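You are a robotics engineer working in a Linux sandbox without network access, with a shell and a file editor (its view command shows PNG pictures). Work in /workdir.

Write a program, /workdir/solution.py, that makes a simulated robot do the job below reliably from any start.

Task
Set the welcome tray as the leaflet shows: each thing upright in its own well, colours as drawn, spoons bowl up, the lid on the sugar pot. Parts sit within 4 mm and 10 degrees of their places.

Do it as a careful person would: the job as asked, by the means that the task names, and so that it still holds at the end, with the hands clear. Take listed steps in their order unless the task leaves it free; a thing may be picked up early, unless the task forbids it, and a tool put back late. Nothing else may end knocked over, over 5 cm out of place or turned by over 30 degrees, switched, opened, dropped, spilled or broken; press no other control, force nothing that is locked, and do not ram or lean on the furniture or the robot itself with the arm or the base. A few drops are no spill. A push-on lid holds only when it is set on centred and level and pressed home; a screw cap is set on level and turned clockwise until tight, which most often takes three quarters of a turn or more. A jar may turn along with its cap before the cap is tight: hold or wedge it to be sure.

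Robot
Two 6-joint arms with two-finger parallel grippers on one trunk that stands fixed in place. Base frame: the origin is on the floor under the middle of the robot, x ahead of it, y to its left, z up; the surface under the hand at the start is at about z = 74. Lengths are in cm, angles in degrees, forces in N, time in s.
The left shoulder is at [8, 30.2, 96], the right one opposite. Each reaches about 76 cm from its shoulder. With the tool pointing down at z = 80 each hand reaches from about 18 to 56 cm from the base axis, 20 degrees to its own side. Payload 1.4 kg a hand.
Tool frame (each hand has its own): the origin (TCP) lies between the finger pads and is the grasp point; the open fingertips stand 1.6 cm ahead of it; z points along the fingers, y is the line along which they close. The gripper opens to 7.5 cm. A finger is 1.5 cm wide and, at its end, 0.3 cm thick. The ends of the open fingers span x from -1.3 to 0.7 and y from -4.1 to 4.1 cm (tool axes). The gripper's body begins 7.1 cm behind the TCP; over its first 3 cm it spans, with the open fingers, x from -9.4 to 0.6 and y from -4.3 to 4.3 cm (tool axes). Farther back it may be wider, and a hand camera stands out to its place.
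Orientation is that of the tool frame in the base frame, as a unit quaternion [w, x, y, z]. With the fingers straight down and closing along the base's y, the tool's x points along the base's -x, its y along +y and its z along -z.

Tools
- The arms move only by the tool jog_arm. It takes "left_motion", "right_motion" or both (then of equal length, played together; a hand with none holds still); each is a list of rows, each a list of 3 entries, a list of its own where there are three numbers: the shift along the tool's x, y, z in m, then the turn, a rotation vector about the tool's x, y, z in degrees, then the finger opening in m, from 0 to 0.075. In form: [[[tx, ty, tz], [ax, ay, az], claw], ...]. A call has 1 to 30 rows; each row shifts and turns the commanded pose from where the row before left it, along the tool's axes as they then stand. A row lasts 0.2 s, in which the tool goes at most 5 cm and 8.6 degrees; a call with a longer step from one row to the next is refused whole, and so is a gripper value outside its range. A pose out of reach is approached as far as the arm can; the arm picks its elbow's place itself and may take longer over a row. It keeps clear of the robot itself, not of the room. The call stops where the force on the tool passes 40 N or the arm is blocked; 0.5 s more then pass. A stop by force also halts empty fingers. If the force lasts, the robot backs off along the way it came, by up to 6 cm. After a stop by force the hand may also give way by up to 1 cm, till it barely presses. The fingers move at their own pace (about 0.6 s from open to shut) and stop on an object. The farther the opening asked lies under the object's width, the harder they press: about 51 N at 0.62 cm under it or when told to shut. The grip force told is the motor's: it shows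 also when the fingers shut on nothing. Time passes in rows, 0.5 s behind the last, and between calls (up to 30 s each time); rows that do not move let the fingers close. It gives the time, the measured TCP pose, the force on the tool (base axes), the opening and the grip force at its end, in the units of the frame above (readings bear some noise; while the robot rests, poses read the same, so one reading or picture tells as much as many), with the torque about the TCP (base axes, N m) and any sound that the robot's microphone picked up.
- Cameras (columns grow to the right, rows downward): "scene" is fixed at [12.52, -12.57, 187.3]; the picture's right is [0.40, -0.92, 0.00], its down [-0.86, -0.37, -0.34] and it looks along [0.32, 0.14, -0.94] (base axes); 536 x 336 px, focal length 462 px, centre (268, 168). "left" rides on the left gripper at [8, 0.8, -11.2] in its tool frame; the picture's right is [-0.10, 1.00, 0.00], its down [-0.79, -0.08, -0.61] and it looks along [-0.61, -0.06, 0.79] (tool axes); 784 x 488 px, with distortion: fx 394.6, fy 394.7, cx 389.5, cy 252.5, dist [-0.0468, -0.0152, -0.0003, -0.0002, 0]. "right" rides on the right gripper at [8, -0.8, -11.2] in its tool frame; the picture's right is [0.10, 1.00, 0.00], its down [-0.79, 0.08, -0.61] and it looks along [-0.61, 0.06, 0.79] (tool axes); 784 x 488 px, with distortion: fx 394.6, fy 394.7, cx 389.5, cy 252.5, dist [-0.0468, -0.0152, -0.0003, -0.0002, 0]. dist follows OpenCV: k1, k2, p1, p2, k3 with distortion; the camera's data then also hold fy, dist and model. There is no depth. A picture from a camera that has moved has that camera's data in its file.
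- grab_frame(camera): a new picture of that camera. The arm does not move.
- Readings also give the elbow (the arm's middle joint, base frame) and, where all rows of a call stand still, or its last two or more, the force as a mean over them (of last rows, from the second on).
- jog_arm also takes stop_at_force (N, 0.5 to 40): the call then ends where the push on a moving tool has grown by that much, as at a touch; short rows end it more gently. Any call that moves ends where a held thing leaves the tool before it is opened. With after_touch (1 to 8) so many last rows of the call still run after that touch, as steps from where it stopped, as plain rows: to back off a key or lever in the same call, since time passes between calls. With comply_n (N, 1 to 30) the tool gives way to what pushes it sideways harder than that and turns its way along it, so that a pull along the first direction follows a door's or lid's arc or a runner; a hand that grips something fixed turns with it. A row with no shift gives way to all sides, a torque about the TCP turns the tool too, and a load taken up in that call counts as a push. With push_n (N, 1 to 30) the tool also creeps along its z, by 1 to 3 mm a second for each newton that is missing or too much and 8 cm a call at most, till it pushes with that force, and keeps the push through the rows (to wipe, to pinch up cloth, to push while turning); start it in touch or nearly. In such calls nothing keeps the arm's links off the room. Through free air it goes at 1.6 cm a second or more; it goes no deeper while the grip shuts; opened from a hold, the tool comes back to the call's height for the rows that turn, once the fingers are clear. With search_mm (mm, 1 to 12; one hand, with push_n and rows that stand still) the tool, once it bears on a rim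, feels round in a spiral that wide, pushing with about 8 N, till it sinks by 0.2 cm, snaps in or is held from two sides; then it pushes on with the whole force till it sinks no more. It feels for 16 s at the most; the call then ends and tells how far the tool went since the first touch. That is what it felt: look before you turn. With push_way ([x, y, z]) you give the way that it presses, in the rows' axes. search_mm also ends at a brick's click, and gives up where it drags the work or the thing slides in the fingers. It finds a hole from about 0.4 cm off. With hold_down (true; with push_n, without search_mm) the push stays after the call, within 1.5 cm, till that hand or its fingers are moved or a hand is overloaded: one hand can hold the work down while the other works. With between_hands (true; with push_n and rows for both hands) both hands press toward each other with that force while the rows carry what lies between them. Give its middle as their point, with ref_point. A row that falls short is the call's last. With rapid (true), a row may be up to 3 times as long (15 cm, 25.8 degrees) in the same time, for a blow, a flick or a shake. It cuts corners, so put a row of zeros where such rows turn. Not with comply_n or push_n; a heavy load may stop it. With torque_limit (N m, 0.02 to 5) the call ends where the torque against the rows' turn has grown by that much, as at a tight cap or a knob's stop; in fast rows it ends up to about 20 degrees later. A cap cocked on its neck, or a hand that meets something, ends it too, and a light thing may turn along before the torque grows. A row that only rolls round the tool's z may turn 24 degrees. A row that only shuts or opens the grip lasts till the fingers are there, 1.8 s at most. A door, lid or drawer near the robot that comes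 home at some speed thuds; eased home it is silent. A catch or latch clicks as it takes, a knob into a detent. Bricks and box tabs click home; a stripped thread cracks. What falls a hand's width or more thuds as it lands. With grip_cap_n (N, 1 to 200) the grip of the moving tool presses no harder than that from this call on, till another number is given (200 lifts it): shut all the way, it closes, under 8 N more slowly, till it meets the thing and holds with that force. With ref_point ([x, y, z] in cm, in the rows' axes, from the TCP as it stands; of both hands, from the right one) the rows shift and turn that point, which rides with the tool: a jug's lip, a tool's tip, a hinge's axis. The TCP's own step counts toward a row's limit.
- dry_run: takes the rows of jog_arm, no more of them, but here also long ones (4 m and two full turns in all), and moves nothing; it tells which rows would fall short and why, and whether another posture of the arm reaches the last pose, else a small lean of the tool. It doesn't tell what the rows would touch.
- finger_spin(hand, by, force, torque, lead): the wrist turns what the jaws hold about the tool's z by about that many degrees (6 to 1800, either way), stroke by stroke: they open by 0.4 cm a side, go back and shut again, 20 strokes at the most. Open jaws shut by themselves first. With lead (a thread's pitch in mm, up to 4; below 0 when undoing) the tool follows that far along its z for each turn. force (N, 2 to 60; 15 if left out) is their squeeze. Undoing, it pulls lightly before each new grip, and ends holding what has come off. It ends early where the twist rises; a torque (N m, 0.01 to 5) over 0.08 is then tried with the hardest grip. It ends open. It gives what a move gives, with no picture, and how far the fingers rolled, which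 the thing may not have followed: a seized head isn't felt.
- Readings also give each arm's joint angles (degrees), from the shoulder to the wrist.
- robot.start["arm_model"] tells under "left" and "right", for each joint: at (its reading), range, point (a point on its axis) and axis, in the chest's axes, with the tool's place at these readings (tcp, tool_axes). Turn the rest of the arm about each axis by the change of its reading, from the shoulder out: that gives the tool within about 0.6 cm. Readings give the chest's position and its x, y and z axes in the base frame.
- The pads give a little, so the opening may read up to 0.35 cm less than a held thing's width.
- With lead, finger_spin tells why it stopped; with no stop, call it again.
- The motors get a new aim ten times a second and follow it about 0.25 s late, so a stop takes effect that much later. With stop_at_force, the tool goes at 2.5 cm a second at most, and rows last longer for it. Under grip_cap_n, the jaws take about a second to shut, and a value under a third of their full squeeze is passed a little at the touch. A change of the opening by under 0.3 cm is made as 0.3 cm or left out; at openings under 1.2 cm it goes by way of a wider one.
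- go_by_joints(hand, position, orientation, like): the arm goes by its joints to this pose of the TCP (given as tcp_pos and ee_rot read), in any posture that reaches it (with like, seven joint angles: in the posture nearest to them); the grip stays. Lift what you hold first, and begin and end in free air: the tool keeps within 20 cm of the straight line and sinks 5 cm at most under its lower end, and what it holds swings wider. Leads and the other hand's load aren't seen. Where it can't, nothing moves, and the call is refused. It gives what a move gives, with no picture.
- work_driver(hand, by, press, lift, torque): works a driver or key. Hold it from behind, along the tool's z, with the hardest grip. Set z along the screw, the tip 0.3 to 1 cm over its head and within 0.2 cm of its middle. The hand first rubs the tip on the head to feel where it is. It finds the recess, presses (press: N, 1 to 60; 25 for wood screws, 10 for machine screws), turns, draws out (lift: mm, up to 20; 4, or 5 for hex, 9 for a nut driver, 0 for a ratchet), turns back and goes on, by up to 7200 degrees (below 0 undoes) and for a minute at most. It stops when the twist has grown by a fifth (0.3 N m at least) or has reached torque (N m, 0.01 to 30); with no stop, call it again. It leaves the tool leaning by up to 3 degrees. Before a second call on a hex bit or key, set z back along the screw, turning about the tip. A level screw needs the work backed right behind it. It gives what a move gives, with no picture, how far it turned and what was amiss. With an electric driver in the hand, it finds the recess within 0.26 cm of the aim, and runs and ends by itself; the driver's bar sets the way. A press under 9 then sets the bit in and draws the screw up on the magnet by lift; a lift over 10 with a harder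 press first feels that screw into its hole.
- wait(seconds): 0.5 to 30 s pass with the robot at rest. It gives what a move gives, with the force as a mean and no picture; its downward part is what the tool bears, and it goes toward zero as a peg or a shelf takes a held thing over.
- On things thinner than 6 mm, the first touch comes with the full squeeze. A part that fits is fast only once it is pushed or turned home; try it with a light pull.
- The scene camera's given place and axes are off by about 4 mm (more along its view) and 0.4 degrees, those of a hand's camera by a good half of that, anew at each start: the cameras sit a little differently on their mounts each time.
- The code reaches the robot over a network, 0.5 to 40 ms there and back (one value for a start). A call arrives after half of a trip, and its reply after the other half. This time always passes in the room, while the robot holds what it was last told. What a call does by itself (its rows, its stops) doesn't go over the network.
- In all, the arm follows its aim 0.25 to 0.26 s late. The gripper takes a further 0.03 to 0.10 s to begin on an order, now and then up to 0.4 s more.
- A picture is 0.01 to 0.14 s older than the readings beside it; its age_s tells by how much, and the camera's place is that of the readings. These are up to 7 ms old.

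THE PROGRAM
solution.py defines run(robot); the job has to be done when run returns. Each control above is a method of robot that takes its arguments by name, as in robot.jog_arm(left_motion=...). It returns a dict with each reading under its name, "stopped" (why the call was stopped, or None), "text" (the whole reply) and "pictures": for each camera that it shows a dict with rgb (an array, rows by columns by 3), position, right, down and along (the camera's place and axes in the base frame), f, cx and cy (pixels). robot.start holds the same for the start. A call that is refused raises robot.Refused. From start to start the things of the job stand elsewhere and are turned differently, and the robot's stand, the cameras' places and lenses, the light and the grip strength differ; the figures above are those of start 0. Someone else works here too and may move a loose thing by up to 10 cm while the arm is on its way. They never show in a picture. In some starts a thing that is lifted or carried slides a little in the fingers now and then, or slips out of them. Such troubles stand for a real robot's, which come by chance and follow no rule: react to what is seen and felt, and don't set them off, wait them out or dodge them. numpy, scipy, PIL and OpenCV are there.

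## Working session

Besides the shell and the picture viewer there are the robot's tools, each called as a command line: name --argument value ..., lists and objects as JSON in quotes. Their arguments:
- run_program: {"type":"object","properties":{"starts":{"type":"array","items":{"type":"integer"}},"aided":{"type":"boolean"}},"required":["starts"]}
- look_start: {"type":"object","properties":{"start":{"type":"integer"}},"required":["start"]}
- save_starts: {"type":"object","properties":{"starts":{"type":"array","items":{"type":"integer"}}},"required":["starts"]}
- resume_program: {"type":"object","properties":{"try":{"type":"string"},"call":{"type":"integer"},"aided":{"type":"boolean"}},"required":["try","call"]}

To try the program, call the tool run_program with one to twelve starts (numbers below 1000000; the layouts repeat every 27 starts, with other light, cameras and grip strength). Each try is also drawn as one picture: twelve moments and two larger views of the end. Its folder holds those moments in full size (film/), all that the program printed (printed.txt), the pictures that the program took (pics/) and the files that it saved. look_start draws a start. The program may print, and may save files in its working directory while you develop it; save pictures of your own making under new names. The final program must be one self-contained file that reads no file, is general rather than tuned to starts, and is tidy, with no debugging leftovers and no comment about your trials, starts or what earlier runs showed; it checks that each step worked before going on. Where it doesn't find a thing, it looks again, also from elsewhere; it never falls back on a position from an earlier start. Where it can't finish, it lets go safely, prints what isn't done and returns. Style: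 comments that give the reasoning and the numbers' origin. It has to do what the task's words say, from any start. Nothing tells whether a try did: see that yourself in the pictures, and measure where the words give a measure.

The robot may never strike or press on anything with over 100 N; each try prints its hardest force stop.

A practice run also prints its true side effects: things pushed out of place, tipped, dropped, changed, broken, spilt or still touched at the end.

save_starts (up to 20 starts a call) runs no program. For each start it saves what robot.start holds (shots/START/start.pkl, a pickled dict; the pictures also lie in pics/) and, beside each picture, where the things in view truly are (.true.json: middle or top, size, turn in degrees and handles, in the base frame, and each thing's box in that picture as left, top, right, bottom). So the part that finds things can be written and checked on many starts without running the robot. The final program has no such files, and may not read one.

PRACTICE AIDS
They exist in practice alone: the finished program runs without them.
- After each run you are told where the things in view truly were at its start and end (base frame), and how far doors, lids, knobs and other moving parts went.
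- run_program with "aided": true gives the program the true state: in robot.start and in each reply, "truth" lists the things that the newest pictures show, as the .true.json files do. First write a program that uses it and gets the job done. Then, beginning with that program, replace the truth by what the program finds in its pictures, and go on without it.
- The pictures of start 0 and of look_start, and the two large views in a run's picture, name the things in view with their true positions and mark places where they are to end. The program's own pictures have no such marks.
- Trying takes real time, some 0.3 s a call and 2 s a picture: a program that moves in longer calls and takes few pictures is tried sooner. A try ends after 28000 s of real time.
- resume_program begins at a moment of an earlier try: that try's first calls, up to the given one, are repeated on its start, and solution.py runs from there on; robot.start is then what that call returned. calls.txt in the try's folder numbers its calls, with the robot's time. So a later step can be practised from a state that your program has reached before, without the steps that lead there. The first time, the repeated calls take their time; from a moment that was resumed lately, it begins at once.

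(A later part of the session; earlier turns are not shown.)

```bash
cd /workdir; cat src/30_camera.py; cat dev/spy.py dev/rec.py dev/xc.py dev/build.py
```

```text
# ----------------------------------------------------------------------------------- pictures

def camera_pose(picture):
    m = np.eye(4)
    m[:3] = np.c_[picture["right"], picture["down"], picture["along"], picture["position"]]
    return m


class Lens:
    def __init__(self, picture):
        self.focal = np.array([picture["f"], picture.get("fy", picture["f"])])
        self.centre = np.array([picture["cx"], picture["cy"]])
        self.dist = picture.get("dist", np.zeros(5))
        self.shape = picture["rgb"].shape[:2]

    def rays(self, stride):
        """The direction, in the camera's frame, of every so-many-th pixel."""
        v, u = np.mgrid[stride // 2:self.shape[0]:stride, stride // 2:self.shape[1]:stride]
        pixels = np.stack([u, v], -1)
        rays = np.dstack([(pixels - self.centre) / self.focal, np.ones(u.shape)])
        for _ in range(5):
            rays[..., :2] += (pixels - self.project(rays)) / self.focal
        return rays

    def project(self, points):
        """Pixels of points in the camera's frame; those beside or behind it land off the picture."""
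        depth = np.maximum(points[..., 2], 0.01)
        x, y = points[..., 0] / depth, points[..., 1] / depth
        k1, k2, p1, p2 = self.dist[:4]
        r2 = np.minimum(x * x + y * y, 2.5)
        gain = 1 + k1 * r2 + k2 * r2 * r2
        bent = np.stack([x * gain + 2 * p1 * x * y + p2 * (r2 + 2 * x * x),
                         y * gain + p1 * (r2 + 2 * y * y) + 2 * p2 * x * y], -1)
        return np.clip(bent * self.focal + self.centre, -5000, 5000)

    def free_mask(self, mount=None, width=None, margin=4):
        """Pixels clear of the picture's border, of the hand's body and, given their opening, of the fingers."""
        free = np.zeros(self.shape, np.uint8)
        free[1:-1, 1:-1] = 1
        if mount is not None:
            back = inv(mount)
            for corners in finger_pieces(width) if width is not None else ():
                cv2.fillConvexPoly(free, cv2.convexHull(self.project(apply(back, corners)).astype(np.int32)), 0)
            free[int(self.project(apply(back, np.array([FINGER_FRONT, 0, -5.0])))[1]):] = 0
        return cv2.erode(free, np.ones((2 * margin + 1,) * 2, np.uint8)) > 0


def lookup(image, pixels):
    """The image's values at the nearest pixels; its border stands for all that lies outside."""
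    u = np.clip(np.rint(pixels[..., 0]), 0, image.shape[1] - 1).astype(int)
    v = np.clip(np.rint(pixels[..., 1]), 0, image.shape[0] - 1).astype(int)
    return image[v, u]


def sample(image, pixels):
    """The image's values, interpolated, on a two-dimensional array of pixel positions."""
    return cv2.remap(image, pixels.astype(np.float32), None, cv2.INTER_LINEAR, borderMode=cv2.BORDER_REPLICATE)


class View:
    """A picture with the pose of its camera."""

    def __init__(self, picture, pose, mount=None, width=None):
        self.lens = Lens(picture)
        self.rgb = picture["rgb"]
        self.free = self.lens.free_mask(mount, width)
        self.pose = pose
        self.codes = None

    @property
    def eye(self):
        return self.pose[:3, 3]

    def project(self, points):
        return self.lens.project((points - self.eye) @ self.pose[:3, :3])

    def sees(self, points, blockers=()):
        """Which points are in the picture and behind none of the (solid, pose, margin) blockers."""
        seen = lookup(self.free, self.project(points))
        for solid, pose, grow in blockers:
            if seen.any():
                seen[seen] = ~solid.hides(pose, self.eye, points[seen], grow)
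        return seen

    def classify(self, mat_rgb):
        """Codes each pixel by its colour and the ground behind it.

        The colours are balanced on the mat; `mat_rgb` is how that looked in the camera's last
        picture, and how it looks now is given back.
        """
        rays = self.lens.rays(4) @ self.pose[:3, :3].T
        ground = np.full(rays.shape[:2], 3, np.uint8)
        for label, area, z in ((1, TABLE, TABLE_Z), (0, MAT, MAT_Z), (1, RACK, RACK_Z), (2, TRAY, MAT_Z), (2, TRAY, TRAY_Z)):
            ground[inside(self.eye + rays * (self.eye[2] - z) / np.maximum(-rays[..., 2:], 0.01), area)] = label
        seen = self.rgb[2::4, 2::4][(ground == 0) & self.free[2::4, 2::4]]
        if mat_rgb is not None:
            seen = seen[abs(features(seen) - features(mat_rgb)).max(1) < 0.5]
        if len(seen) > 600 or mat_rgb is None:
            mat_rgb = np.median(seen, 0) if len(seen) else MAT_RGB
        # A bright mat may be its sheen as well as the exposure, so brightness is only half evened out.
        balance = ((features(MAT_RGB) - features(mat_rgb)) * (1, 1, 0.5)).astype(np.float32)
        steps = squash(features(cv2.GaussianBlur(self.rgb, (3, 3), 0)) + balance) * LEVELS
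        cell = np.ravel_multi_index(tuple(np.moveaxis(steps.astype(int), -1, 0)), LEVELS, mode="clip")
        ground = cv2.resize(ground, self.rgb.shape[1::-1], interpolation=cv2.INTER_NEAREST).astype(np.int32)
        self.codes = (ground * CELLS + cell).astype(np.int32)
        return mat_rgb

    def without(self, blockers):
        """A copy in which the pixels that show the hand or these (solid, pose, margin) blockers tell nothing."""
        masked = copy.copy(self)
        masked.codes = np.where(self.free, self.codes, np.int32(BLANK))
        for solid, pose, grow in blockers:
            corners = (apply(pose, solid.corners) - self.eye) @ self.pose[:3, :3]
            if corners[:, 2].min() > 1:
                hull = cv2.convexHull(self.lens.project(corners).astype(np.int32))
                cv2.fillConvexPoly(masked.codes, hull, BLANK)
                cv2.polylines(masked.codes, [hull], True, BLANK, 1 + int(max(grow, 0) * 2 * self.lens.focal[0] / corners[:, 2].mean()))
        return masked

    def evidence(self, colours, pixels):
        return EVIDENCE[colours, lookup(self.codes, pixels)]

    def edges(self, points, along, outward, span, strength):
        """Looks for an edge within `span` pixels across each point of an outline.

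        strength(change, spots) rates the relative change of colour, going inward, at each spot.
        Gives each edge's pixel, its direction across, and a weight that is 0 where there is none.
        """
        pixels = self.project(points)
        tangent = unit(self.project(points + 0.01 * along) - pixels)
        across = np.c_[-tangent[:, 1], tangent[:, 0]]
        across *= np.sign(((self.project(points + 0.01 * outward) - pixels) * across).sum(1))[:, None]
        pitch = 0.5 if span < 8 else 1.0
        steps = np.arange(-span - 2 * pitch, span + 2.1 * pitch, pitch)
        spots = pixels[:, None] + steps[:, None] * across[:, None]
        colour = sum(sample(self.rgb, spots + k * tangent[:, None]).astype(np.float32) for k in (-1.5, 0, 1.5)) / 3
        # 10 grey levels keep the grain of dark parts from counting as a large relative change.
        change = (colour[:, :-2] - colour[:, 2:]) / (2 * pitch) / (colour.mean(1, keepdims=True) + 10)
        rating, steps = strength(change, spots[:, 1:-1], across), steps[1:-1]
        rating = rating * lookup(self.free, spots[:, 1:-1])
        peak = (rating[:, 1:-1] >= rating[:, :-2]) & (rating[:, 1:-1] >= rating[:, 2:])
        k = np.argmax(rating[:, 1:-1] * peak * np.exp(-0.5 * (steps[1:-1] / span) ** 2), 1) + 1
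        rows = np.arange(len(k))
        before, best, after = rating[rows, k - 1], rating[rows, k], rating[rows, k + 1]
        offset = steps[k] + pitch * np.clip(0.5 * (before - after) / np.minimum(before - 2 * best + after, -1e-6), -1, 1)
        weight = np.clip((best - 0.025) / 0.08, 0, 1) * peak[rows, k - 1]
        return pixels + offset[:, None] * across, across, weight

    def linearise(self, points, centre, found, across):
        """How far the points project from the edges found, and how that changes if they move together."""
        pixels = self.project(points)
        slope = np.stack([((self.project(points + 0.001 * axis) - pixels) * across).sum(1) for axis in (X, Y, Z)], 1) * 1000
        return ((pixels - found) * across).sum(1), np.c_[slope, np.cross(points - centre, slope) * np.radians(1)]


def robust(miss, weight, span):
    """Weights (1 / pixel squared) that fade for edges far off.

    Neighbouring points err together, so each counts as a third of a measurement.
    """
    sigma = max(span / 3.5, 0.6)
    return weight / (1 + (miss / sigma) ** 2) ** 2 / sigma ** 2 / 3


def narrowing(span):
    """Search widths, in pixels, from a first one down to the finest."""
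    spans = [span]
    while spans[-1] > 3:
        spans.append(spans[-1] * 0.72)
    return spans + [2.5]


def align(view, guess, doubt, blockers, tries=1):
    """Sets the view's pose so that the furniture's edges fit its picture.

    `guess` and its covariance `doubt` are what was known before.  With several tries the fit also
    starts from poses scattered accordingly.  Gives the information matrix of the picture alone and
    how many edge points fit, as a count and as a share of those in sight.
    """
    view.pose = guess
    points, outward, change, when = np.split(LANDMARKS, [3, 6, 9], axis=1)
    facing = np.sign(((view.eye - points) * outward).sum(1))
    keep = (when[:, 0] == 0) | (when[:, 0] == facing)
    for solid, pose, grow in blockers:
        keep[keep] = ~solid.hides(pose, view.eye, points[keep], grow)
    points, outward, change = points[keep], outward[keep], change[keep]
    firm = inv(doubt)
    wobble = np.sqrt(np.trace(doubt[:3, :3])) / 25 + np.radians(np.sqrt(np.trace(doubt[3:, 3:])))
    first_span = np.clip(1.5 * view.lens.focal[0] * wobble, 5, 20)
    scatter = np.random.default_rng(0).multivariate_normal(np.zeros(6), doubt, tries)
    scatter[0] = 0
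    best = (0, 0.0, guess, np.zeros((6, 6)))
    for step in scatter:
        view.pose = nudge(guess, step)
        for span in narrowing(first_span):
            i = view.sees(points)
            if i.sum() < 12:
                break
            found, across, weight = view.edges(points[i], np.cross(Z, outward[i]), outward[i], span,
                                               lambda c, *_: (c * change[i, None]).sum(-1))
            miss, slope = view.linearise(points[i], view.eye, found, across)
            w = robust(miss, weight, span)
            information = slope.T * w @ slope
            pull = slope.T * w @ miss - firm @ between(guess, view.pose)
            view.pose = nudge(view.pose, np.linalg.solve(information + firm, pull))
        else:
            fits = (abs(miss) < 1) & (weight > 0.1)
            if fits.sum() > best[0]:
                best = (fits.sum(), fits.mean(), view.pose, information)
    view.pose = best[2]
    return best[3], best[0], best[1]


def find_tray(picture):
    """The base frame's pose in the tray's frame, from the scene camera; None if the tray is hidden."""
    view = View(picture, camera_pose(picture))
    # Seen from above at one pixel a centimetre, the mat is bluish, the tray and the table reddish.
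    xs, ys = np.arange(-5.0, 100), np.arange(-100.0, 100)
    pixels = view.project(grid(xs, ys, [MAT_Z + 1])).reshape(len(xs), len(ys), 2)
    colour = sample(view.rgb, pixels).astype(np.float32)
    redness = np.clip((colour[..., 0] - colour[..., 2]) / (colour[..., 0] + colour[..., 2] + 30), -0.15, 0.15)
    plan = grid(np.arange(-25.0, 16), np.arange(-48.0, 49))
    pattern = np.where(inside(plan, MAT) & ~inside(plan, TRAY) & ~inside(plan, RACK), -1, 1).reshape(41, 97)
    match = cv2.matchTemplate(redness * lookup(view.free, pixels), (pattern - pattern.mean()).astype(np.float32), cv2.TM_CCORR)
    i, j = np.unravel_index(match.argmax(), match.shape)
    base = shift(-25 - xs[i], -48 - ys[j])
    guess = base @ camera_pose(picture)
    # The camera is off by 0.4 cm and 0.4 degrees; the tray's place and heading are still rough.
    carry = lever(guess[:3, 3] - (0, 0, TRAY_Z))
    rough = carry @ spread((1.5, 1.5, 0.01), (0.01, 0.01, 2)) @ carry.T
    doubt = rough + spread(0.4, 0.4)
    _, count, _ = align(view, guess, doubt, [(solid, np.eye(4), -0.1) for solid in FURNITURE], tries=30)
    if count < 150:
        return None
    step = inv(carry) @ rough @ inv(doubt) @ between(guess, view.pose)
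    return shift(step[0], step[1]) @ turn(Z, step[5]) @ base
# ---- dev logging
import traceback as _tb
np.set_printoptions(precision=2,suppress=True,linewidth=200)
_NAME={'blue tea carton':'blue tea','green tea carton':'green tea','yellow tea carton':'yellow tea','shortbread packet':'shortbread','small milk bottle':'milk','mini red jam jar':'red jam','mini orange jam jar':'orange jam','mini purple jam jar':'purple jam','gold coffee capsule':'gold capsule','teal coffee capsule':'teal capsule','blue rimmed cup':'cup','coffee spoon':'spoon','green sugar pot':'pot','sugar pot lid':'lid','welcome card':'card'}
class _G: f=None; R=None; J=None; o=None; pic=0; al=[]; troubles=0; budget=1700; maxtr=14
class _Abort(BaseException): pass
def _log(*a): _print(f'{_G.R.n:4d}',*a,file=_G.f,flush=True)
_print=print
def print(*a,**k):
    _log('PRINT',*a); _G.troubles+=1
    if str(a[0]).startswith(('Not done','The tray')): _print(*a,**k)
def _wrap(cls,name,after=None,before=None):
    f=getattr(cls,name)
    def g(self,*a,**k):
        b=before(self,*a,**k) if before else None
        r=f(self,*a,**k)
        if after: after(self,r,b,*a,**k)
        return r
    setattr(cls,name,g)
def _truth(th):
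    T=_G.R.truth
    if not T: return ''
    if _G.o is None:
        sp=[t for t in _G.R.start['truth'] if t['name']=='coffee spoon']
        if not sp: return ''
        s=max(sp,key=lambda t:t['centre'][1])
        _G.o=np.array([round((s['centre'][0]-2.4)/5)*5+2.4-9.55+.3,round((s['centre'][1]+.2)/5)*5-.2+23.0-.27,0])
    c=[t for t in T if _NAME.get(t['name'])==th.name]
    if not c: return ''
    p=th.centre+(1.05*th.pose[:3,0] if th.name=='cup' else 0)
    t=min(c,key=lambda t:np.linalg.norm(t['centre']-_G.o-p))
    return f"err{p-(t['centre']-_G.o)} tilt {angle_between(th.pose[:3,2],Z):.0f}/{t['tilt']}"
_align=align
def align(view,guess,doubt,blockers,tries=1):
    r=_align(view,guess,doubt,blockers,tries); _G.al.append(f'{r[1]}/{r[2]:.2f} d{np.linalg.norm(between(guess,view.pose)[:3]):.2f},{np.linalg.norm(between(guess,view.pose)[3:]):.2f}'); return r
def _snap(view=None):
    _G.R.note('state',pic=_G.pic,pose=None if view is None else view.pose,things=[(t.name,t.pose,t.seat) for t in _G.J.things])
def _a_look(arm,v,b,*a):
    _G.pic+=1; v.pic=_G.pic; _log('  pic',_G.pic,arm.name,*_G.al); _snap(v)
_wrap(Arm,'look',_a_look,lambda *a:_G.al.clear())
_wrap(Arm,'glide',lambda arm,r,b,t,*a,**k:_log('   glide',b,'miss',between(t,arm.tool)[:3],f'{np.linalg.norm(between(t,arm.tool)[3:]):.1f}',(arm.tool@arm.hold)[:3,3] if arm.load else ''),lambda arm,t,*a,**k:between(arm.tool,t)[:3])
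_wrap(Arm,'stir',lambda arm,r,b,x:_log('   stir',x,(arm.tool@arm.hold)[:3,3]))
_wrap(Arm,'shut',lambda arm,r,b,f:_log('  shut',arm.width,arm.reply[arm.name+'_finger_force']))
_wrap(Arm,'allows',lambda arm,r,b,p:None if r else _log('  REFUSED',arm.name,p[-1],arm.pose_at(p[-1])[:3,3]))
_wrap(Arm,'find_fingers',lambda arm,r,b,v:_log('mount',arm.mount[:3,3]-arm.given_mount[:3,3],arm.calibration.state[:24]))
_examine=examine
def examine(*a,**k):
    _G.seen=_examine(*a,**k); return _G.seen
def _a_conf(J,r,b,th,views):
    s=_G.seen
    if s: _log('  confirm',th.name,r,th.seat or '',f'c{s.colour:.2f} s{s.share:.2f} d{np.linalg.norm(s.centre-b):.2f}',th.centre if th.seat else '',_truth(th)); _snap()
def _b_conf(J,th,v):
    _G.seen=None; return th.centre
_wrap(Job,'confirm',_a_conf,_b_conf)
def _a_load(J,r,b,arm,**k):
    m=shift(*arm.load.kind.middle); _log('  load','SLID' if r else '',f's{arm.load.share:.2f} w{arm.width} dh',between(b@m,arm.hold@m),'foot',arm.load.pose[:3,3],_truth(arm.load)); _snap()
_wrap(Job,'check_load',_a_load,lambda J,arm,**k:arm.taken)
_lean=lambda T:np.degrees(np.arctan2(-T[2,0],-T[2,2]))
_wrap(Job,'approach',None,lambda J,arm,th,pose,g:_log('PICK',th.name,arm.name,th.centre,f"lean {_lean(pose@g['tool']):.0f} w{g['width']} site",apply(g['tool'],np.array([-.2,0,.6])),arm.solve(pose@g['tool']).round()))
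_wrap(Job,'set_down',lambda J,r,b,arm,t,d:_log(' DOWN',r,(arm.tool@arm.hold)[:3,3]-t[:3,3]),lambda J,arm,t,d:_log(' PUT',t[:3,3],d,f'lean {_lean(t@inv(arm.hold)):.0f}',arm.solve(t@inv(arm.hold)).round()))
def _check(*a):
    if _G.R.n>_G.budget or _G.troubles>_G.maxtr: raise _Abort()
_wrap(Job,'fulfil',None,lambda J,s:None if J.placed(s) else _log('=====',s,f'cpu {_tm.process_time():.0f}'))
_wrap(Job,'advance',None,_check)
_wrap(Job,'search',lambda J,r,b:(_log('SEARCHED, missing',J.missing),_snap()),lambda J:(_check(),_log('SEARCH',J.missing)))
_wrap(Job,'survey',lambda J,r,b:([_log(' found',t.name,t.seat or '',t.centre,f"c{t.colour:.2f} s{t.share:.2f}",_truth(t)) for t in J.things],_snap()))
_wrap(Job,'__init__',lambda J,*a:setattr(_G,'J',J))
_run=run
def run(robot):
    _G.R=Rec(robot); _G.f=open('log.txt','w')
    try: _run(_G.R)
    except _Abort: _log('ABORT'); _print('aborted')
    except Exception: _log(_tb.format_exc()); _print('Error')
    _log('END',f'cpu {_tm.process_time():.0f}')
_wrap(Job,'slot_in',lambda J,r,b,arm,s,t:_log(' DOWN',r,(arm.tool@arm.hold)[:3,3]-SEATS[s][0][:3,3]),lambda J,arm,s,t:_log(' PUT',SEATS[s][0][:3,3],SEATS[s][1],f'lean {t:.0f}',arm.solve(askew(s,t)@inv(arm.hold)).round()))
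import pickle as _pk, time as _tm
class Rec:
    """dev: logs every call"""
    def __init__(s, robot):
        s.r=robot; s.start=robot.start; s.Refused=robot.Refused; s.f=open('log.pkl','wb'); s.n=0
        s.dump(('start',{},robot.start)); s.truth=robot.start.get('truth')
    def dump(s,e):
        name,kw,r=e
        r=dict(r)
        if r.get('pictures'):
            r['pictures']={k:{**p,'rgb':cv2.imencode('.png',np.ascontiguousarray(p['rgb']),[cv2.IMWRITE_PNG_COMPRESSION,1])[1]} for k,p in r['pictures'].items()}
        _pk.dump((name,kw,r),s.f); s.f.flush()
    def note(s,name,**kw): s.dump(('note',dict(kind=name,**kw),{}))
    def __getattr__(s,name):
        f=getattr(s.r,name)
        def g(**kw):
            r=f(**kw); s.n+=1; s.dump((name,kw,r))
            if r.get('truth'): s.truth=r['truth']
            return r
        return g
# only the card, several times
def _work(J):
    J.locate_tray(); J.survey()
    _G.maxtr=8
    J.fulfil('card')
    for k in range(2):
        if J.placed('card'):
            _log('===== again')
            try: J.advance('card',[])
            except Trouble as t:
                print(t); J.recover(); J.fulfil('card')
    raise _Abort()
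Job.work=_work
_cov=Job.cover
_fo=fit_outline
def fit_outline(kind,g,d,v,b,reach=.5):
    r=_fo(kind,g,d,v,b,reach)
    if reach==.8: _log('  slotfit',between(g,r[0]),r[2],[a.width for a in _G.J.arms if a.load])
    return r
def _a_gl(arm,r,b,t,*a,**k):
    if arm.load and arm.load.name=='card':
        c=shift(0,4.5*SIDE[arm.name]);h=SEATS['card'][0]@c
        f=lambda T:(T@arm.hold@(c if arm.squeeze>10 else shift(z=CARD_PINCH)))[:3,3]-(h[:3,3]+.9*Z if arm.squeeze>10 else SEATS['card'][0][:3,3]+CARD_PINCH*Z)
        _log('     cc','firm' if arm.squeeze>10 else 'light','aim',f(t),'is',f(arm.tool),'w',arm.width,'F',arm.reply[arm.name+'_contact_force'])
_wrap(Arm,'glide',_a_gl)
_wrap(Job,'confirm',lambda J,r,b,th,v:_log('     cardpose',between(SEATS['card'][0],_G.seen.pose)) if th.name=='card' and _G.seen and th.seat!='card 2' else None)
import sys,glob
parts=sorted(glob.glob('/workdir/src/*.py'))
s=''.join(open(p).read() for p in parts)
open('/workdir/dev/prog.py','w').write(s)
for t in sys.argv[1:]: s+='\n\n'+open(f'/workdir/dev/{t}.py').read()
open('/workdir/solution.py','w').write(s)
```

```bash
cd /workdir; cat src/40_things.py; cat dev/sm.py dev/cc.sh dev/gr.py dev/few.py dev/ed.py
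```

```text
# ------------------------------------------------------------------------ finding and measuring

FIXED = [(solid, np.eye(4), -0.1) for solid in FURNITURE]


def lowered(kind, poses):
    """The poses moved up or down until the thing just touches the ground."""
    points = apply(poses, kind.bumpers)
    return shift(z=(ground_height(points) - points[..., 2]).max(-1)) @ poses


def support(kind, poses, views, count):
    """The evidence for each pose, summed over its silhouettes, and their area; both in square cm."""
    points = apply(poses, kind.points[:count]).astype(np.float32)
    areas = kind.areas[:count] * (SKIN / count)
    exposed = points[..., 2] > ground_height(points, TOPS) - 0.1
    total = area = 0
    for view in views:
        sight = view.eye - apply(poses[0], kind.middle)
        own = unit(sight) @ poses[:, :3, :3]
        weight = np.maximum(own @ areas.T, 0) * kind.bare[(own @ SIGHTS.T).argmax(1), :count] * exposed
        weight *= min(30 / np.linalg.norm(sight), 1)
        codes = lookup(view.codes, view.project(points))
        total = total + (EVIDENCE[kind.colours[:count], codes] * weight).sum(1)
        area = area + ((codes != BLANK) * weight).sum(1)
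    return total, area


def best_views(views, centre, size, most):
    """The views that show most of a ball, from near by and from different sides."""
    ball = centre + size * grid(*[(-0.6, 0, 0.6)] * 3)
    sights = np.array([view.eye - centre for view in views])
    merit = np.array([np.mean(lookup(view.codes, view.project(ball)) != BLANK) for view in views])
    merit = merit * (merit > 0.3) / np.maximum(np.linalg.norm(sights, axis=1), 20) ** 2
    chosen = []
    while len(chosen) < most and merit.max() > 0:
        k = merit.argmax()
        chosen.append(views[k])
        merit *= np.clip(angle_between(sights, sights[k]) / 30 + 0.2, 0, 1)
        merit[k] = 0
    return chosen


def search_pose(kind, spot, views, rng):
    """The pose near a spot that the colours support best: a random search for each way of lying."""
    def placed(xy, spin):
        return lowered(kind, shift(xy[:, 0], xy[:, 1]) @ spin @ shift(*-kind.middle))

    results = []
    for rest in kind.rests[not kind.stands:]:
        turns = kind.symmetry > 0 or abs(rest[2, 2]) < 0.9
        count = 500 if turns else 80
        xy = spot[:2] + rng.normal(0, 0.4 * kind.size, (count, 2))
        spin = turn(Z, rng.uniform(0, 360, count)) @ rest
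        order = np.argsort(-support(kind, placed(xy, spin), views, 80)[0])[:12]
        xy, spin = xy[order], spin[order]
        for scale in (1, 0.6, 0.35, 0.2):
            parent = np.arange(120) % len(xy)
            moves = scale * (np.arange(120) >= len(xy))
            xy = xy[parent] + rng.normal(0, 0.6, (120, 2)) * moves[:, None]
            flips = 180 * (rng.random(120) < 0.25 * (moves > 0))
            spin = turn(Z, turns * (rng.normal(0, 25, 120) * moves + flips)) @ spin[parent]
            poses = placed(xy, spin)
            scores = support(kind, poses, views, int(110 / scale))[0]
            order = np.argsort(-scores)[:int(2 + 6 * scale)]
            xy, spin = xy[order], spin[order]
        results.append(poses[order[0]])
        # Astride an edge of the mat, the tray or a well a thing leans, by up to some 25 degrees.
        around = np.c_[xy[0] + 0.8 * kind.size * grid((-1, 1), (-1, 1)), np.zeros(4)]
        if inside(xy[0], TRAY) or np.ptp(ground_height(around)) > 0:
            for scale in (1, 0.7, 0.45, 0.3, 0.2):
                parent = np.arange(200) % len(xy)
                moves = scale * (np.arange(200) >= len(xy))[:, None]
                xy = xy[parent] + rng.normal(0, 0.5, (200, 2)) * moves
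                wobble = np.tile(np.eye(4), (200, 1, 1))
                wobble[:, :3, :3] = Rotation.from_rotvec(rng.normal(0, 14, (200, 3)) * moves, degrees=True).as_matrix()
                spin = wobble @ spin[parent]
                poses = placed(xy, spin)
                order = np.argsort(-support(kind, poses, views, int(110 / scale))[0])[:5]
                xy, spin = xy[order], spin[order]
            results.append(poses[order[0]])
    return np.array(results)


def outline(kind, pose, view, blockers):
    """Visible points on the silhouettes of a thing's solids: place, direction along, outward, colour."""
    parts = []
    for solid in kind.outlined:
        corners = apply(pose, solid.corners)
        local = (corners - view.eye) @ view.pose[:3, :3]
        flat = (local[:, :2] / np.maximum(local[:, 2:], 0.1)).astype(np.float32)
        ring = corners[cv2.convexHull(flat * 400, returnPoints=False)[:, 0]]
        sides = np.roll(ring, -1, 0) - ring
        lengths = np.linalg.norm(np.cross(sides, unit(ring - view.eye)), axis=1) + 1e-9
        ends = np.cumsum(lengths)
        pitch = local[:, 2].mean() / 110          # some 3.5 pixels
        marks = np.arange(pitch / 2, ends[-1], pitch)
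        k = np.searchsorted(ends, marks)
        points = ring[k] + sides[k] * (1 - (ends[k] - marks) / lengths[k])[:, None]
        outward = unit(np.cross(sides[k], points - view.eye))
        outward *= np.sign(((points - corners.mean(0)) * outward).sum(1))[:, None]
        seen = view.sees(points, [(s, pose, 0.02) for s in kind.solids if s is not solid] + blockers)
        parts.append([a[seen] for a in (points, unit(sides[k]), outward, np.full(len(k), COLOURS.index(solid.colour)))])
    return [np.concatenate(column) for column in zip(*parts)]


def outline_edges(kind, pose, view, blockers, span):
    """Seeks a thing's outline in a view: the misses in pixels, their derivative and their weights."""
    points, along, outward, colours = outline(kind, pose, view, blockers)
    if len(points) < 8:
        return np.zeros(0), np.zeros((0, 6)), np.zeros(0)

    def strength(change, spots, across):
        """An edge counts for more where the thing's colour lies inside it and not outside."""
        inner, outer = (view.evidence(colours[:, None], spots + k * across[:, None]) for k in (-2, 2.5))
        return np.linalg.norm(change, axis=-1) * np.clip(0.5 + 0.3 * inner - 0.25 * outer, 0.15, 1)

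    found, across, weight = view.edges(points, along, outward, span, strength)
    return *view.linearise(points, apply(pose, kind.middle), found, across), weight


def fit_outline(kind, guess, doubt, views, blockers, reach=0.5):
    """Fits a pose to the edges within `reach` cm of its outline in the views.

    `doubt` is the covariance of the guess, about the thing's middle.  Gives the pose, its
    covariance and the share of the visible outline that lies on an edge.
    """
    centred = start = guess @ shift(*kind.middle)
    firm = inv(doubt)
    blockers = [b for b in blockers if b[2] < 0 or np.linalg.norm(b[1][:2, 3] - guess[:2, 3]) < 22]
    scale = [view.lens.focal[0] / np.linalg.norm(view.eye - start[:3, 3]) for view in views]
    for width in narrowing(np.clip(reach * max(scale), 3, 22)) + [2.5]:
        information, pull, hits = firm.copy(), firm @ between(centred, start), [np.zeros(0)]
        for view, pixels_per_cm in zip(views, scale):
            span = max(width * pixels_per_cm / max(scale), 2.5)
            miss, slope, weight = outline_edges(kind, centred @ shift(*-kind.middle), view, blockers, span)
            w = robust(miss, weight, span)
            # Blur and rounded edges may shift a whole outline in or out, by half a pixel or so.
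            swell = slope.T @ w / (w.sum() + 1 / 0.5 ** 2)
            information += slope.T * w @ slope - np.outer(swell, slope.T @ w)
            pull -= slope.T * w @ miss - swell * (w @ miss)
            hits.append((abs(miss) < 1.3) * np.minimum(weight * 5, 1))
        centred = nudge(centred, np.linalg.solve(information, pull))
    hits = np.concatenate(hits)
    return centred @ shift(*-kind.middle), inv(information), hits.sum() / max(len(hits), 30)


def levelled(kind, pose):
    """The pose set flat on the ground in the nearest way of lying, and by what angle it was turned."""
    options = []
    for rest in kind.rests:
        up = rest[2, :3]                  # the thing's own direction that points up when it lies so
        here = pose[2, :3]
        for k in range(kind.symmetry or 1):
            spin = 360 * k / kind.symmetry if kind.symmetry else np.degrees(np.arctan2(here[1], here[0]) - np.arctan2(up[1], up[0]))
            options.append(pose[:3, :3] @ turn(Z, spin)[:3, :3] @ up)
    up = max(options, key=lambda u: u[2])
    angle = angle_between(up, Z)
    centred = nudge(pose @ shift(*kind.middle), np.r_[0, 0, 0, unit(np.cross(up, Z)) * angle])
    return lowered(kind, centred @ shift(*-kind.middle)), angle


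RESTING = spread((1, 1, 0.03), (0.2, 0.2, 15))


def astride(kind, pose):
    """Whether the thing stands so near a step in the ground that it may lean."""
    points = apply(pose, kind.bumpers)
    return np.ptp([ground_height(points + d) for d in grid((-0.4, 0.4), (-0.4, 0.4), [0])]) > 0


def measure(kind, guess, views, blockers, reach=0.5):
    """The pose of a thing at rest, and the share of its outline that fits."""
    pose, _, share = fit_outline(kind, guess, spread(0.6, 10), views, blockers, reach)
    flat, angle = levelled(kind, pose)
    leans = astride(kind, pose)
    if angle < (8 if leans else 25):
        flat, _, flat_share = fit_outline(kind, flat, RESTING, views, blockers, 0.3)
        if angle < 3 or flat_share > share - (0.04 if leans else 0.15):
            return flat, flat_share
    return pose, share


def best_heading(kind, pose, views):
    """A cup's pose turned to where its handle shows beside it; the glossy wall itself tells little."""
    poses = pose @ turn(Z, np.arange(0, 360, 4))
    scores = support(HANDLE, poses, [view.without([(kind.solids[0], pose, 0.15)]) for view in views], 400)[0]
    return poses[sum(np.roll(scores, k) for k in (-1, 0, 0, 1)).argmax()]


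def seats_near(name, point, reach):
    return [seat for seat, (pose, _) in SEATS.items() if sort_of(seat) == name and np.linalg.norm(pose[:2, 3] - point[:2]) < reach]


def examine(name, guess, views, blockers, reach=0.5):
    """The thing as the views show it near a guess, with how well its outline and its colours fit."""
    kind = KINDS[name]
    thing = Thing(name, guess)
    if name == "cup":
        thing.pose = best_heading(kind, measure(kind, guess, views, blockers, reach)[0], views)
    thing.pose, thing.share = measure(kind, thing.pose, views, blockers, reach)
    for seat in seats_near(name, guess[:3, 3], 1.8) if guess[2, 2] > 0.9 else ():
        heading = np.degrees(np.arctan2(*(inv(SEATS[seat][0]) @ thing.pose)[1::-1, 0]))
        if kind.symmetry and name != "cup":
            heading = 180 * round(heading / 180) * kind.stands
        # The play of a well is 1 mm; a flat thing leans in its slot.
        carry = lever(kind.middle)
        doubt = carry @ spread(0.12, (1.2, 1.2, 3) if kind.stands else 3) @ carry.T
        pose, _, share = fit_outline(kind, SEATS[seat][0] @ turn(Z, heading), doubt, views, blockers, 0.4)
        if share > thing.share - 0.12 or not (kind.stands or thing.share > 0.6):
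            thing.pose, thing.share, thing.seat = pose, share, seat
    (thing.evidence,), (thing.shown,) = support(kind, thing.pose[None], views, SKIN)
    return thing


def identify(name, spot, views, blockers, rng):
    """The likeliest pose of a named thing near a spot, as a Thing with its merit; None if it isn't there."""
    kind = KINDS[name]
    poses = search_pose(kind, spot, views, rng)
    total, area = support(kind, poses, views, SKIN)
    guesses = list(poses[(total > 0.8 * total.max()) & (total > 0.15 * (area + 5))])
    best = None
    for guess in guesses + [SEATS[seat][0] for seat in seats_near(name, spot, 4)]:
        thing = examine(name, guess, views, blockers)
        # Things stand far more often than they lie, and lie far more often than they stand on their heads.
        thing.merit = thing.evidence / len(views) * (0.5 + thing.share) * np.interp(thing.pose[2, 2], (-1, 0, 0.8), (0.75, 0.92, 1))
        if inside(thing.centre, TABLE) and thing.colour > 0.1 and thing.share > 0.25 and (not best or thing.merit > best.merit):
            best = thing
    return best


class Thing:
    def __init__(self, name, pose, seat=None):
        self.name, self.kind, self.pose = name, KINDS[name], pose
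        self.seat = seat                  # the well or slot in which it stands
        self.doubted = False              # whether it has had to be looked at from elsewhere
        self.share = 0.0                  # of its outline that lies on edges
        self.evidence = self.shown = 0.0  # for its colours, and the area that they were seen on

    @property
    def colour(self):
        return self.evidence / (self.shown + 4)

    @property
    def centre(self):
        return apply(self.pose, self.kind.middle)

    def blockers(self, grow=0.1):
        return [(solid, self.pose, grow) for solid in self.kind.solids]

    def prisms(self):
        """For each solid the circle or the rectangle round its plan, whichever is smaller."""
        for solid in self.kind.solids:
            corners = apply(self.pose, solid.corners)
            plan, top = corners[:, :2].astype(np.float32), corners[:, 2].max()
            middle, radius = cv2.minEnclosingCircle(plan)
            centre, (a, b), heading = cv2.minAreaRect(plan)
            yield (*middle, 0, 0, 0, radius, top) if np.pi * radius ** 2 < a * b else (*centre, heading, a / 2, b / 2, 0, top)


def find_things(missing, views, known, rng):
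    """Looks in the views for the named things, apart from the known ones; gives those it finds."""
    missing, found = list(missing), []
    xs, ys = (np.arange(low, high, 0.6) for low, high in TABLE)
    voxels = grid(xs, ys, (0.7, 1.9, 3.1, 4.3))
    voxels[:, 2] += ground_height(voxels, TOPS)
    pixels = [view.project(voxels).astype(np.float32) for view in views]
    for _ in range(3):
        others = [b for thing in known + found for b in thing.blockers(0.15)]
        rest = [view.without(others) for view in views]
        codes = np.array([lookup(view.codes, p) for view, p in zip(rest, pixels)])
        sightings = (codes != BLANK).sum(0)
        spots = []
        for name in set(missing):
            colours = np.unique(KINDS[name].colours[:8])
            # A point inside a thing shows one of its colours in every picture.
            heat = (EVIDENCE[colours].max(0)[codes].sum(0) / (sightings + 1)).reshape(len(xs), len(ys), -1)
            heat = cv2.GaussianBlur(np.maximum(heat, 0).sum(-1).astype(np.float32), None, 1.3)
            peaks = np.argwhere((heat == cv2.dilate(heat, np.ones((7, 7)))) & (heat > 0.12))
            peaks = sorted(peaks, key=lambda p: -heat[tuple(p)])[:missing.count(name) + 3]
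            spots += [(name, np.array([xs[i], ys[j], MAT_Z + 2])) for i, j in peaks]
        offers = []
        for name, spot in spots:
            shown = best_views(rest, spot, 3, 6)
            offers.append(identify(name, spot, shown, others + FIXED, rng) if len(shown) >= 2 else None)
        # Of the offers for one place the one that explains most wins; of the places, the clearest.
        winners = []
        for thing in sorted(filter(None, offers), key=lambda t: -t.merit):
            if not any(overlap(thing, other) for other in known + found + winners):
                winners.append(thing)
        before = len(found)
        for thing in sorted(winners, key=lambda t: -t.colour * t.share):
            if thing.name in missing:
                found.append(thing)
                missing.remove(thing.name)
        if not missing or len(found) == before:
            break
    for k, thing in enumerate(found):
        others = [b for other in known + found if other is not thing for b in other.blockers()]
        shown = best_views([view.without(others) for view in views], thing.centre, thing.kind.size, 6)
        if shown:
            found[k] = examine(thing.name, thing.pose, shown, others + FIXED)
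    return found


def overlap(a, b):
    """Whether two things reach into each other by more than the pictures' errors explain."""
    if np.linalg.norm(a.centre - b.centre) > a.kind.size + b.kind.size:
        return False
    for first, second in ((a, b), (b, a)):
        points = apply(inv(second.pose) @ first.pose, np.vstack([first.kind.bumpers, first.kind.middle]))
        if (second.kind.hull.depth(points) > 0.5).any():
            return True
    return False
# one line per step ; -q: only steps with something odd
import sys,re,glob
def rd(r): return r if '/' in r else '/workdir/runs/'+r if 'start' in r else sorted(glob.glob(f'/workdir/runs/*_start{r}'))[-1]
quiet='-q' in sys.argv
for r in [a for a in sys.argv[1:] if a!='-q']:
    t=open(rd(r)+'/log.txt').read();print('##',rd(r).split('/')[-1],t.strip().split('\n')[-1])
    B=re.split(r'\n(?= *\d+ ===== )',t)
    for l in B[0].split('\n'):
        if re.search('PRINT|Error|SEARCHED',l): print(l)
    for b in B[1:]:
        L=b.split('\n');o=[L[0].replace('===== ','').split(' cpu')[0].strip()+':'];st=0;odd=False;last=''
        for i,l in enumerate(L[1:]):
            if 'PICK' in l:
                m=re.search(r'PICK (.*) (left|right).*lean (\S+) w(\S+)',l);o.append(('' if m[1] in o[0] else f'({m[1]})')+f'{m[2][0].upper()}{m[3]}w{m[4]}')
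            elif ' stir' in l: st+=1
            elif ' PUT' in l: st=0;o.append('>'+re.search(r'lean (\S+)',l)[1]+('' if re.search(r'\] (1\.\d|0\.\d) lean',l) else 'spot'))
            elif ' DOWN' in l:
                o.append('*'*st+('' if 'True' in l else l.split()[2]));odd|=st>1 or 'True' not in l;st=0
                c=[x for x in L[i+1:i+9] if 'confirm' in x];last=c[0] if c else ''
            elif 'SLID' in l: o.append('slid');odd=True
            elif 'PRINT' in l: o.append('*'*st+'!'+l.split('PRINT')[1].split(':',1)[-1]+';');st=0;odd|='tray is set' not in l
            elif 'REFUSED' in l: o.append('r')
            elif 'SEARCHED' in l: o.append('S'+l.split('missing')[1].replace(' []',''))
            elif 'Error' in l or 'ABORT' in l: o.append(l);odd=True
        if last: o.append(re.sub(r'\[[^\]]*\] ?(?=err)','',re.split(r'(?=True|False|None)',last)[1]).replace('  ',' '));odd|='True' not in last
        if odd or not quiet: print(' '.join(x for x in o if x))
grep -E "PICK|PUT|DOWN| cc |slotfit|load|PRINT|shut|cardpose|confirm card" $(ls -d ../runs/*_start$1 | tail -1)/log.txt | sed -n "$2p" | cut -c1-140 | sed 's/  */ /g'
# gripper trace: gr.py RUN a b
import pickle,sys
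run=sys.argv[1];a,b=map(int,sys.argv[2:4])
f=open(f'/workdir/runs/{run}/log.pkl','rb');n=0
while n<b:
    name,kw,r=pickle.load(f)
    if name in('start','note'): continue
    n+=1
    if n<a or name!='jog_arm': continue
    s='left' if 'left_motion' in kw else 'right';m=kw[s+'_motion']
    print(n,r['t'],len(m),'cmd',round(m[-1][2]*100,2),'cap',kw.get('grip_cap_n',''),'w',r[s+'_width'],'f',r[s+'_finger_force'],r[s+'_tcp_pos'],r[s+'_contact_force'],(r['stopped'] or '')[:60],r.get('sound') or '')
_ff=Job.fulfil
Job.fulfil=lambda J,s:_ff(J,s) if STEPS.index(s)<3 else None
def sub(p,a,b,cnt=1):
    p='/workdir/src/'+p;s=open(p).read();assert a in s,(p,a);open(p,'w').write(s.replace(a,b,cnt))
def span(p,a,b,new):
    p='/workdir/src/'+p;s=open(p).read();i=s.index(a);j=s.index(b,i) if b else len(s);open(p,'w').write(s[:i]+new+s[j:])
```

```bash
cd /workdir/dev; python build.py rec spy; ls ../runs | tail -8; df -h /workdir | tail -1
```

```text
019_start6
020_start0
020_start14
020_start9
021_start14
021_start2
021_start6
021_start9
/dev/vda        252G  8.8G   73G  11% /
```

run_program --starts '[2,5,14]' --aided true

```text
start 2: the program ran to its end; ended at 1592 s after 1202 calls; force stops 0; side effects: none; picture: runs/022_start2/film.png
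truly, at the start (base frame, cm): blue tea carton middle [51.5, 15.9, 78.4], turned -90.0 degrees; green tea carton middle [50.7, 32.1, 78.4], turned 54.0 degrees; yellow tea carton middle [48.6, 23.1, 78.4], turned 133.0 degrees; shortbread packet middle [40.7, 34.9, 79.0], turned -103.0 degrees; shortbread packet middle [35.6, 23.8, 79.0], turned -163.0 degrees; small milk bottle middle [43.5, 17.0, 79.8], turned -90.0 degrees; mini red jam jar middle [27.5, 10.6, 77.4], turned -175.0 degrees; mini orange jam jar middle [24.5, 0.6, 77.4], turned -79.0 degrees; mini purple jam jar middle [30.2, 16.7, 77.4], turned 85.0 degrees; gold coffee capsule middle [26.3, 34.0, 76.7], turned 32.0 degrees; teal coffee capsule middle [37.4, 18.1, 76.7], turned 138.0 degrees; gold coffee capsule middle [24.4, 23.7, 76.7], turned -148.0 degrees; teal coffee capsule middle [26.1, -11.0, 76.7], turned -30.0 degrees; blue rimmed cup middle [26.3, -22.5, 78.1], turned -68.0 degrees; coffee spoon middle [52.4, -30.2, 80.9], turned -90.0 degrees; blue rimmed cup middle [29.4, -38.8, 78.1], turned -151.0 degrees
truly, at the end (base frame, cm): blue tea carton middle [49.2, 6.7, 79.0], turned -90.0 degrees; green tea carton middle [49.3, 1.0, 79.0], turned -90.0 degrees; yellow tea carton middle [49.3, -4.9, 79.0], turned 90.0 degrees; shortbread packet middle [49.3, -15.5, 79.6], turned 90.0 degrees; shortbread packet middle [49.3, -11.1, 79.6], turned -90.0 degrees; small milk bottle middle [49.2, -21.7, 80.4], turned -93.0 degrees; mini red jam jar middle [42.1, 6.9, 78.6], turned 132.0 degrees; mini orange jam jar middle [42.5, 0.4, 78.2], turned 78.0 degrees; mini purple jam jar middle [42.5, -5.7, 78.2], turned 52.0 degrees; teal coffee capsule middle [35.7, 2.6, 77.7], turned 119.0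 degrees; gold coffee capsule middle [35.7, -2.2, 77.7], turned -111.0 degrees; teal coffee capsule middle [35.8, -7.3, 77.7], turned 167.0 degrees; blue rimmed cup middle [34.9, -21.3, 79.1], turned 177.0 degrees; coffee spoon middle [42.6, -22.9, 81.0], turned -90.0 degrees; blue rimmed cup middle [34.8, -13.3, 79.1], turned -179.0 degrees; coffee spoon middle [45.2, -19.0, 77.6], turned 98.0 degrees
Not done: purple jam, spoon 1

start 5: the program ran to its end; ended at 1463 s after 1098 calls; force stops 0; side effects: none; picture: runs/022_start5/film.png
truly, at the start (base frame, cm): blue tea carton middle [54.7, 16.1, 78.4], turned 93.0 degrees; green tea carton middle [47.9, 32.2, 78.4], turned -79.0 degrees; yellow tea carton middle [51.5, 23.7, 78.4], turned -90.0 degrees; shortbread packet middle [43.5, 31.0, 79.0], turned -90.0 degrees; shortbread packet middle [25.4, -0.8, 79.0], turned -66.0 degrees; small milk bottle middle [43.5, 17.0, 79.8], turned -90.0 degrees; mini red jam jar middle [26.2, -7.3, 77.4], turned 138.0 degrees; mini orange jam jar middle [35.0, 16.5, 77.4], turned -90.0 degrees; mini purple jam jar middle [35.7, 35.4, 77.4], turned 99.0 degrees; gold coffee capsule middle [29.4, 35.1, 76.7], turned 103.0 degrees; teal coffee capsule middle [26.4, -13.7, 76.7], turned 8.0 degrees; gold coffee capsule middle [23.1, 33.0, 76.7], turned -134.0 degrees; teal coffee capsule middle [35.1, 24.4, 76.7], turned -51.0 degrees; blue rimmed cup middle [40.8, -31.1, 78.1], turned 15.0 degrees; coffee spoon middle [52.4, -30.2, 80.9], turned -90.0 degrees; blue rimmed cup middle [29.0, -32.3, 78.1], turned 76.0 degrees
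truly, at the end (base frame, cm): blue tea carton middle [49.3, 6.6, 79.0], turned 90.0 degrees; green tea carton middle [49.3, 1.0, 79.0], turned -91.0 degrees; yellow tea carton middle [49.3, -4.8, 79.0], turned -90.0 degrees; shortbread packet middle [49.3, -15.5, 79.6], turned -90.0 degrees; shortbread packet middle [49.2, -9.8, 80.1], turned -90.0 degrees; small milk bottle middle [49.3, -21.7, 80.4], turned -87.0 degrees; mini red jam jar middle [42.5, 6.7, 78.2], turned -177.0 degrees; mini orange jam jar middle [42.5, 0.5, 78.2], turned 54.0 degrees; mini purple jam jar middle [42.4, -5.8, 78.2], turned -24.0 degrees; gold coffee capsule middle [35.7, 7.8, 77.7], turned 68.0 degrees; teal coffee capsule middle [35.7, -7.2, 77.7], turned -39.0 degrees; gold coffee capsule middle [35.5, -2.3, 77.7], turned 78.0 degrees; teal coffee capsule middle [35.6, 2.7, 77.7], turned 132.0 degrees; blue rimmed cup middle [34.9, -13.3, 79.1], turned -179.0 degrees; coffee spoon middle [43.5, -19.2, 77.6], turned -88.0 degrees; blue rimmed cup middle [35.9, -22.4, 79.1], turned -86.0 degrees
aborted

start 14: the program ran to its end; ended at 1319 s after 995 calls; force stops 0; side effects: none; picture: runs/022_start14/film.png
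truly, at the start (base frame, cm): blue tea carton middle [53.3, 16.9, 78.4], turned 113.0 degrees; green tea carton middle [55.2, 32.2, 78.4], turned -67.0 degrees; yellow tea carton middle [53.1, 25.2, 78.4], turned -100.0 degrees; shortbread packet middle [48.5, 31.0, 79.0], turned -90.0 degrees; shortbread packet middle [44.8, 30.3, 79.0], turned -44.0 degrees; small milk bottle middle [45.0, 14.5, 79.8], turned -109.0 degrees; mini red jam jar middle [43.5, 23.0, 77.4], turned 93.0 degrees; mini orange jam jar middle [32.1, -1.4, 77.4], turned 117.0 degrees; mini purple jam jar middle [34.1, 31.5, 77.4], turned 5.0 degrees; gold coffee capsule middle [28.0, 32.9, 76.7], turned 56.0 degrees; teal coffee capsule middle [38.1, 22.4, 76.7], turned -174.0 degrees; gold coffee capsule middle [38.4, 15.3, 76.7], turned 89.0 degrees; teal coffee capsule middle [27.9, 12.1, 76.7], turned -133.0 degrees; blue rimmed cup middle [30.4, -13.5, 78.1], turned 4.0 degrees; coffee spoon middle [57.4, -30.2, 80.9], turned -90.0 degrees; blue rimmed cup middle [48.2, -31.7, 78.1], turned -7.0 degrees
truly, at the end (base frame, cm): blue tea carton middle [54.3, 6.6, 79.0], turned 90.0 degrees; green tea carton middle [54.3, 0.9, 79.0], turned -90.0 degrees; yellow tea carton middle [54.2, -4.9, 79.0], turned -90.0 degrees; shortbread packet middle [54.3, -11.1, 79.6], turned 90.0 degrees; shortbread packet middle [54.3, -15.5, 79.6], turned -90.0 degrees; small milk bottle middle [54.3, -21.8, 80.4], turned -136.0 degrees; mini red jam jar middle [47.6, 6.6, 78.2], turned 34.0 degrees; mini orange jam jar middle [47.5, 0.5, 78.2], turned 164.0 degrees; mini purple jam jar middle [47.5, -5.6, 78.2], turned 41.0 degrees; gold coffee capsule middle [40.6, -2.3, 77.7], turned -120.0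 degrees; teal coffee capsule middle [40.7, -7.3, 77.7], turned 101.0 degrees; gold coffee capsule middle [40.6, 7.8, 77.7], turned 78.0 degrees; teal coffee capsule middle [40.7, 2.8, 77.7], turned -102.0 degrees; blue rimmed cup middle [39.9, -13.2, 79.1], turned -180.0 degrees; coffee spoon middle [47.7, -18.9, 81.0], turned -91.0 degrees; blue rimmed cup middle [39.8, -21.4, 79.1], turned 179.0 degrees
Not done: spoon 2
```

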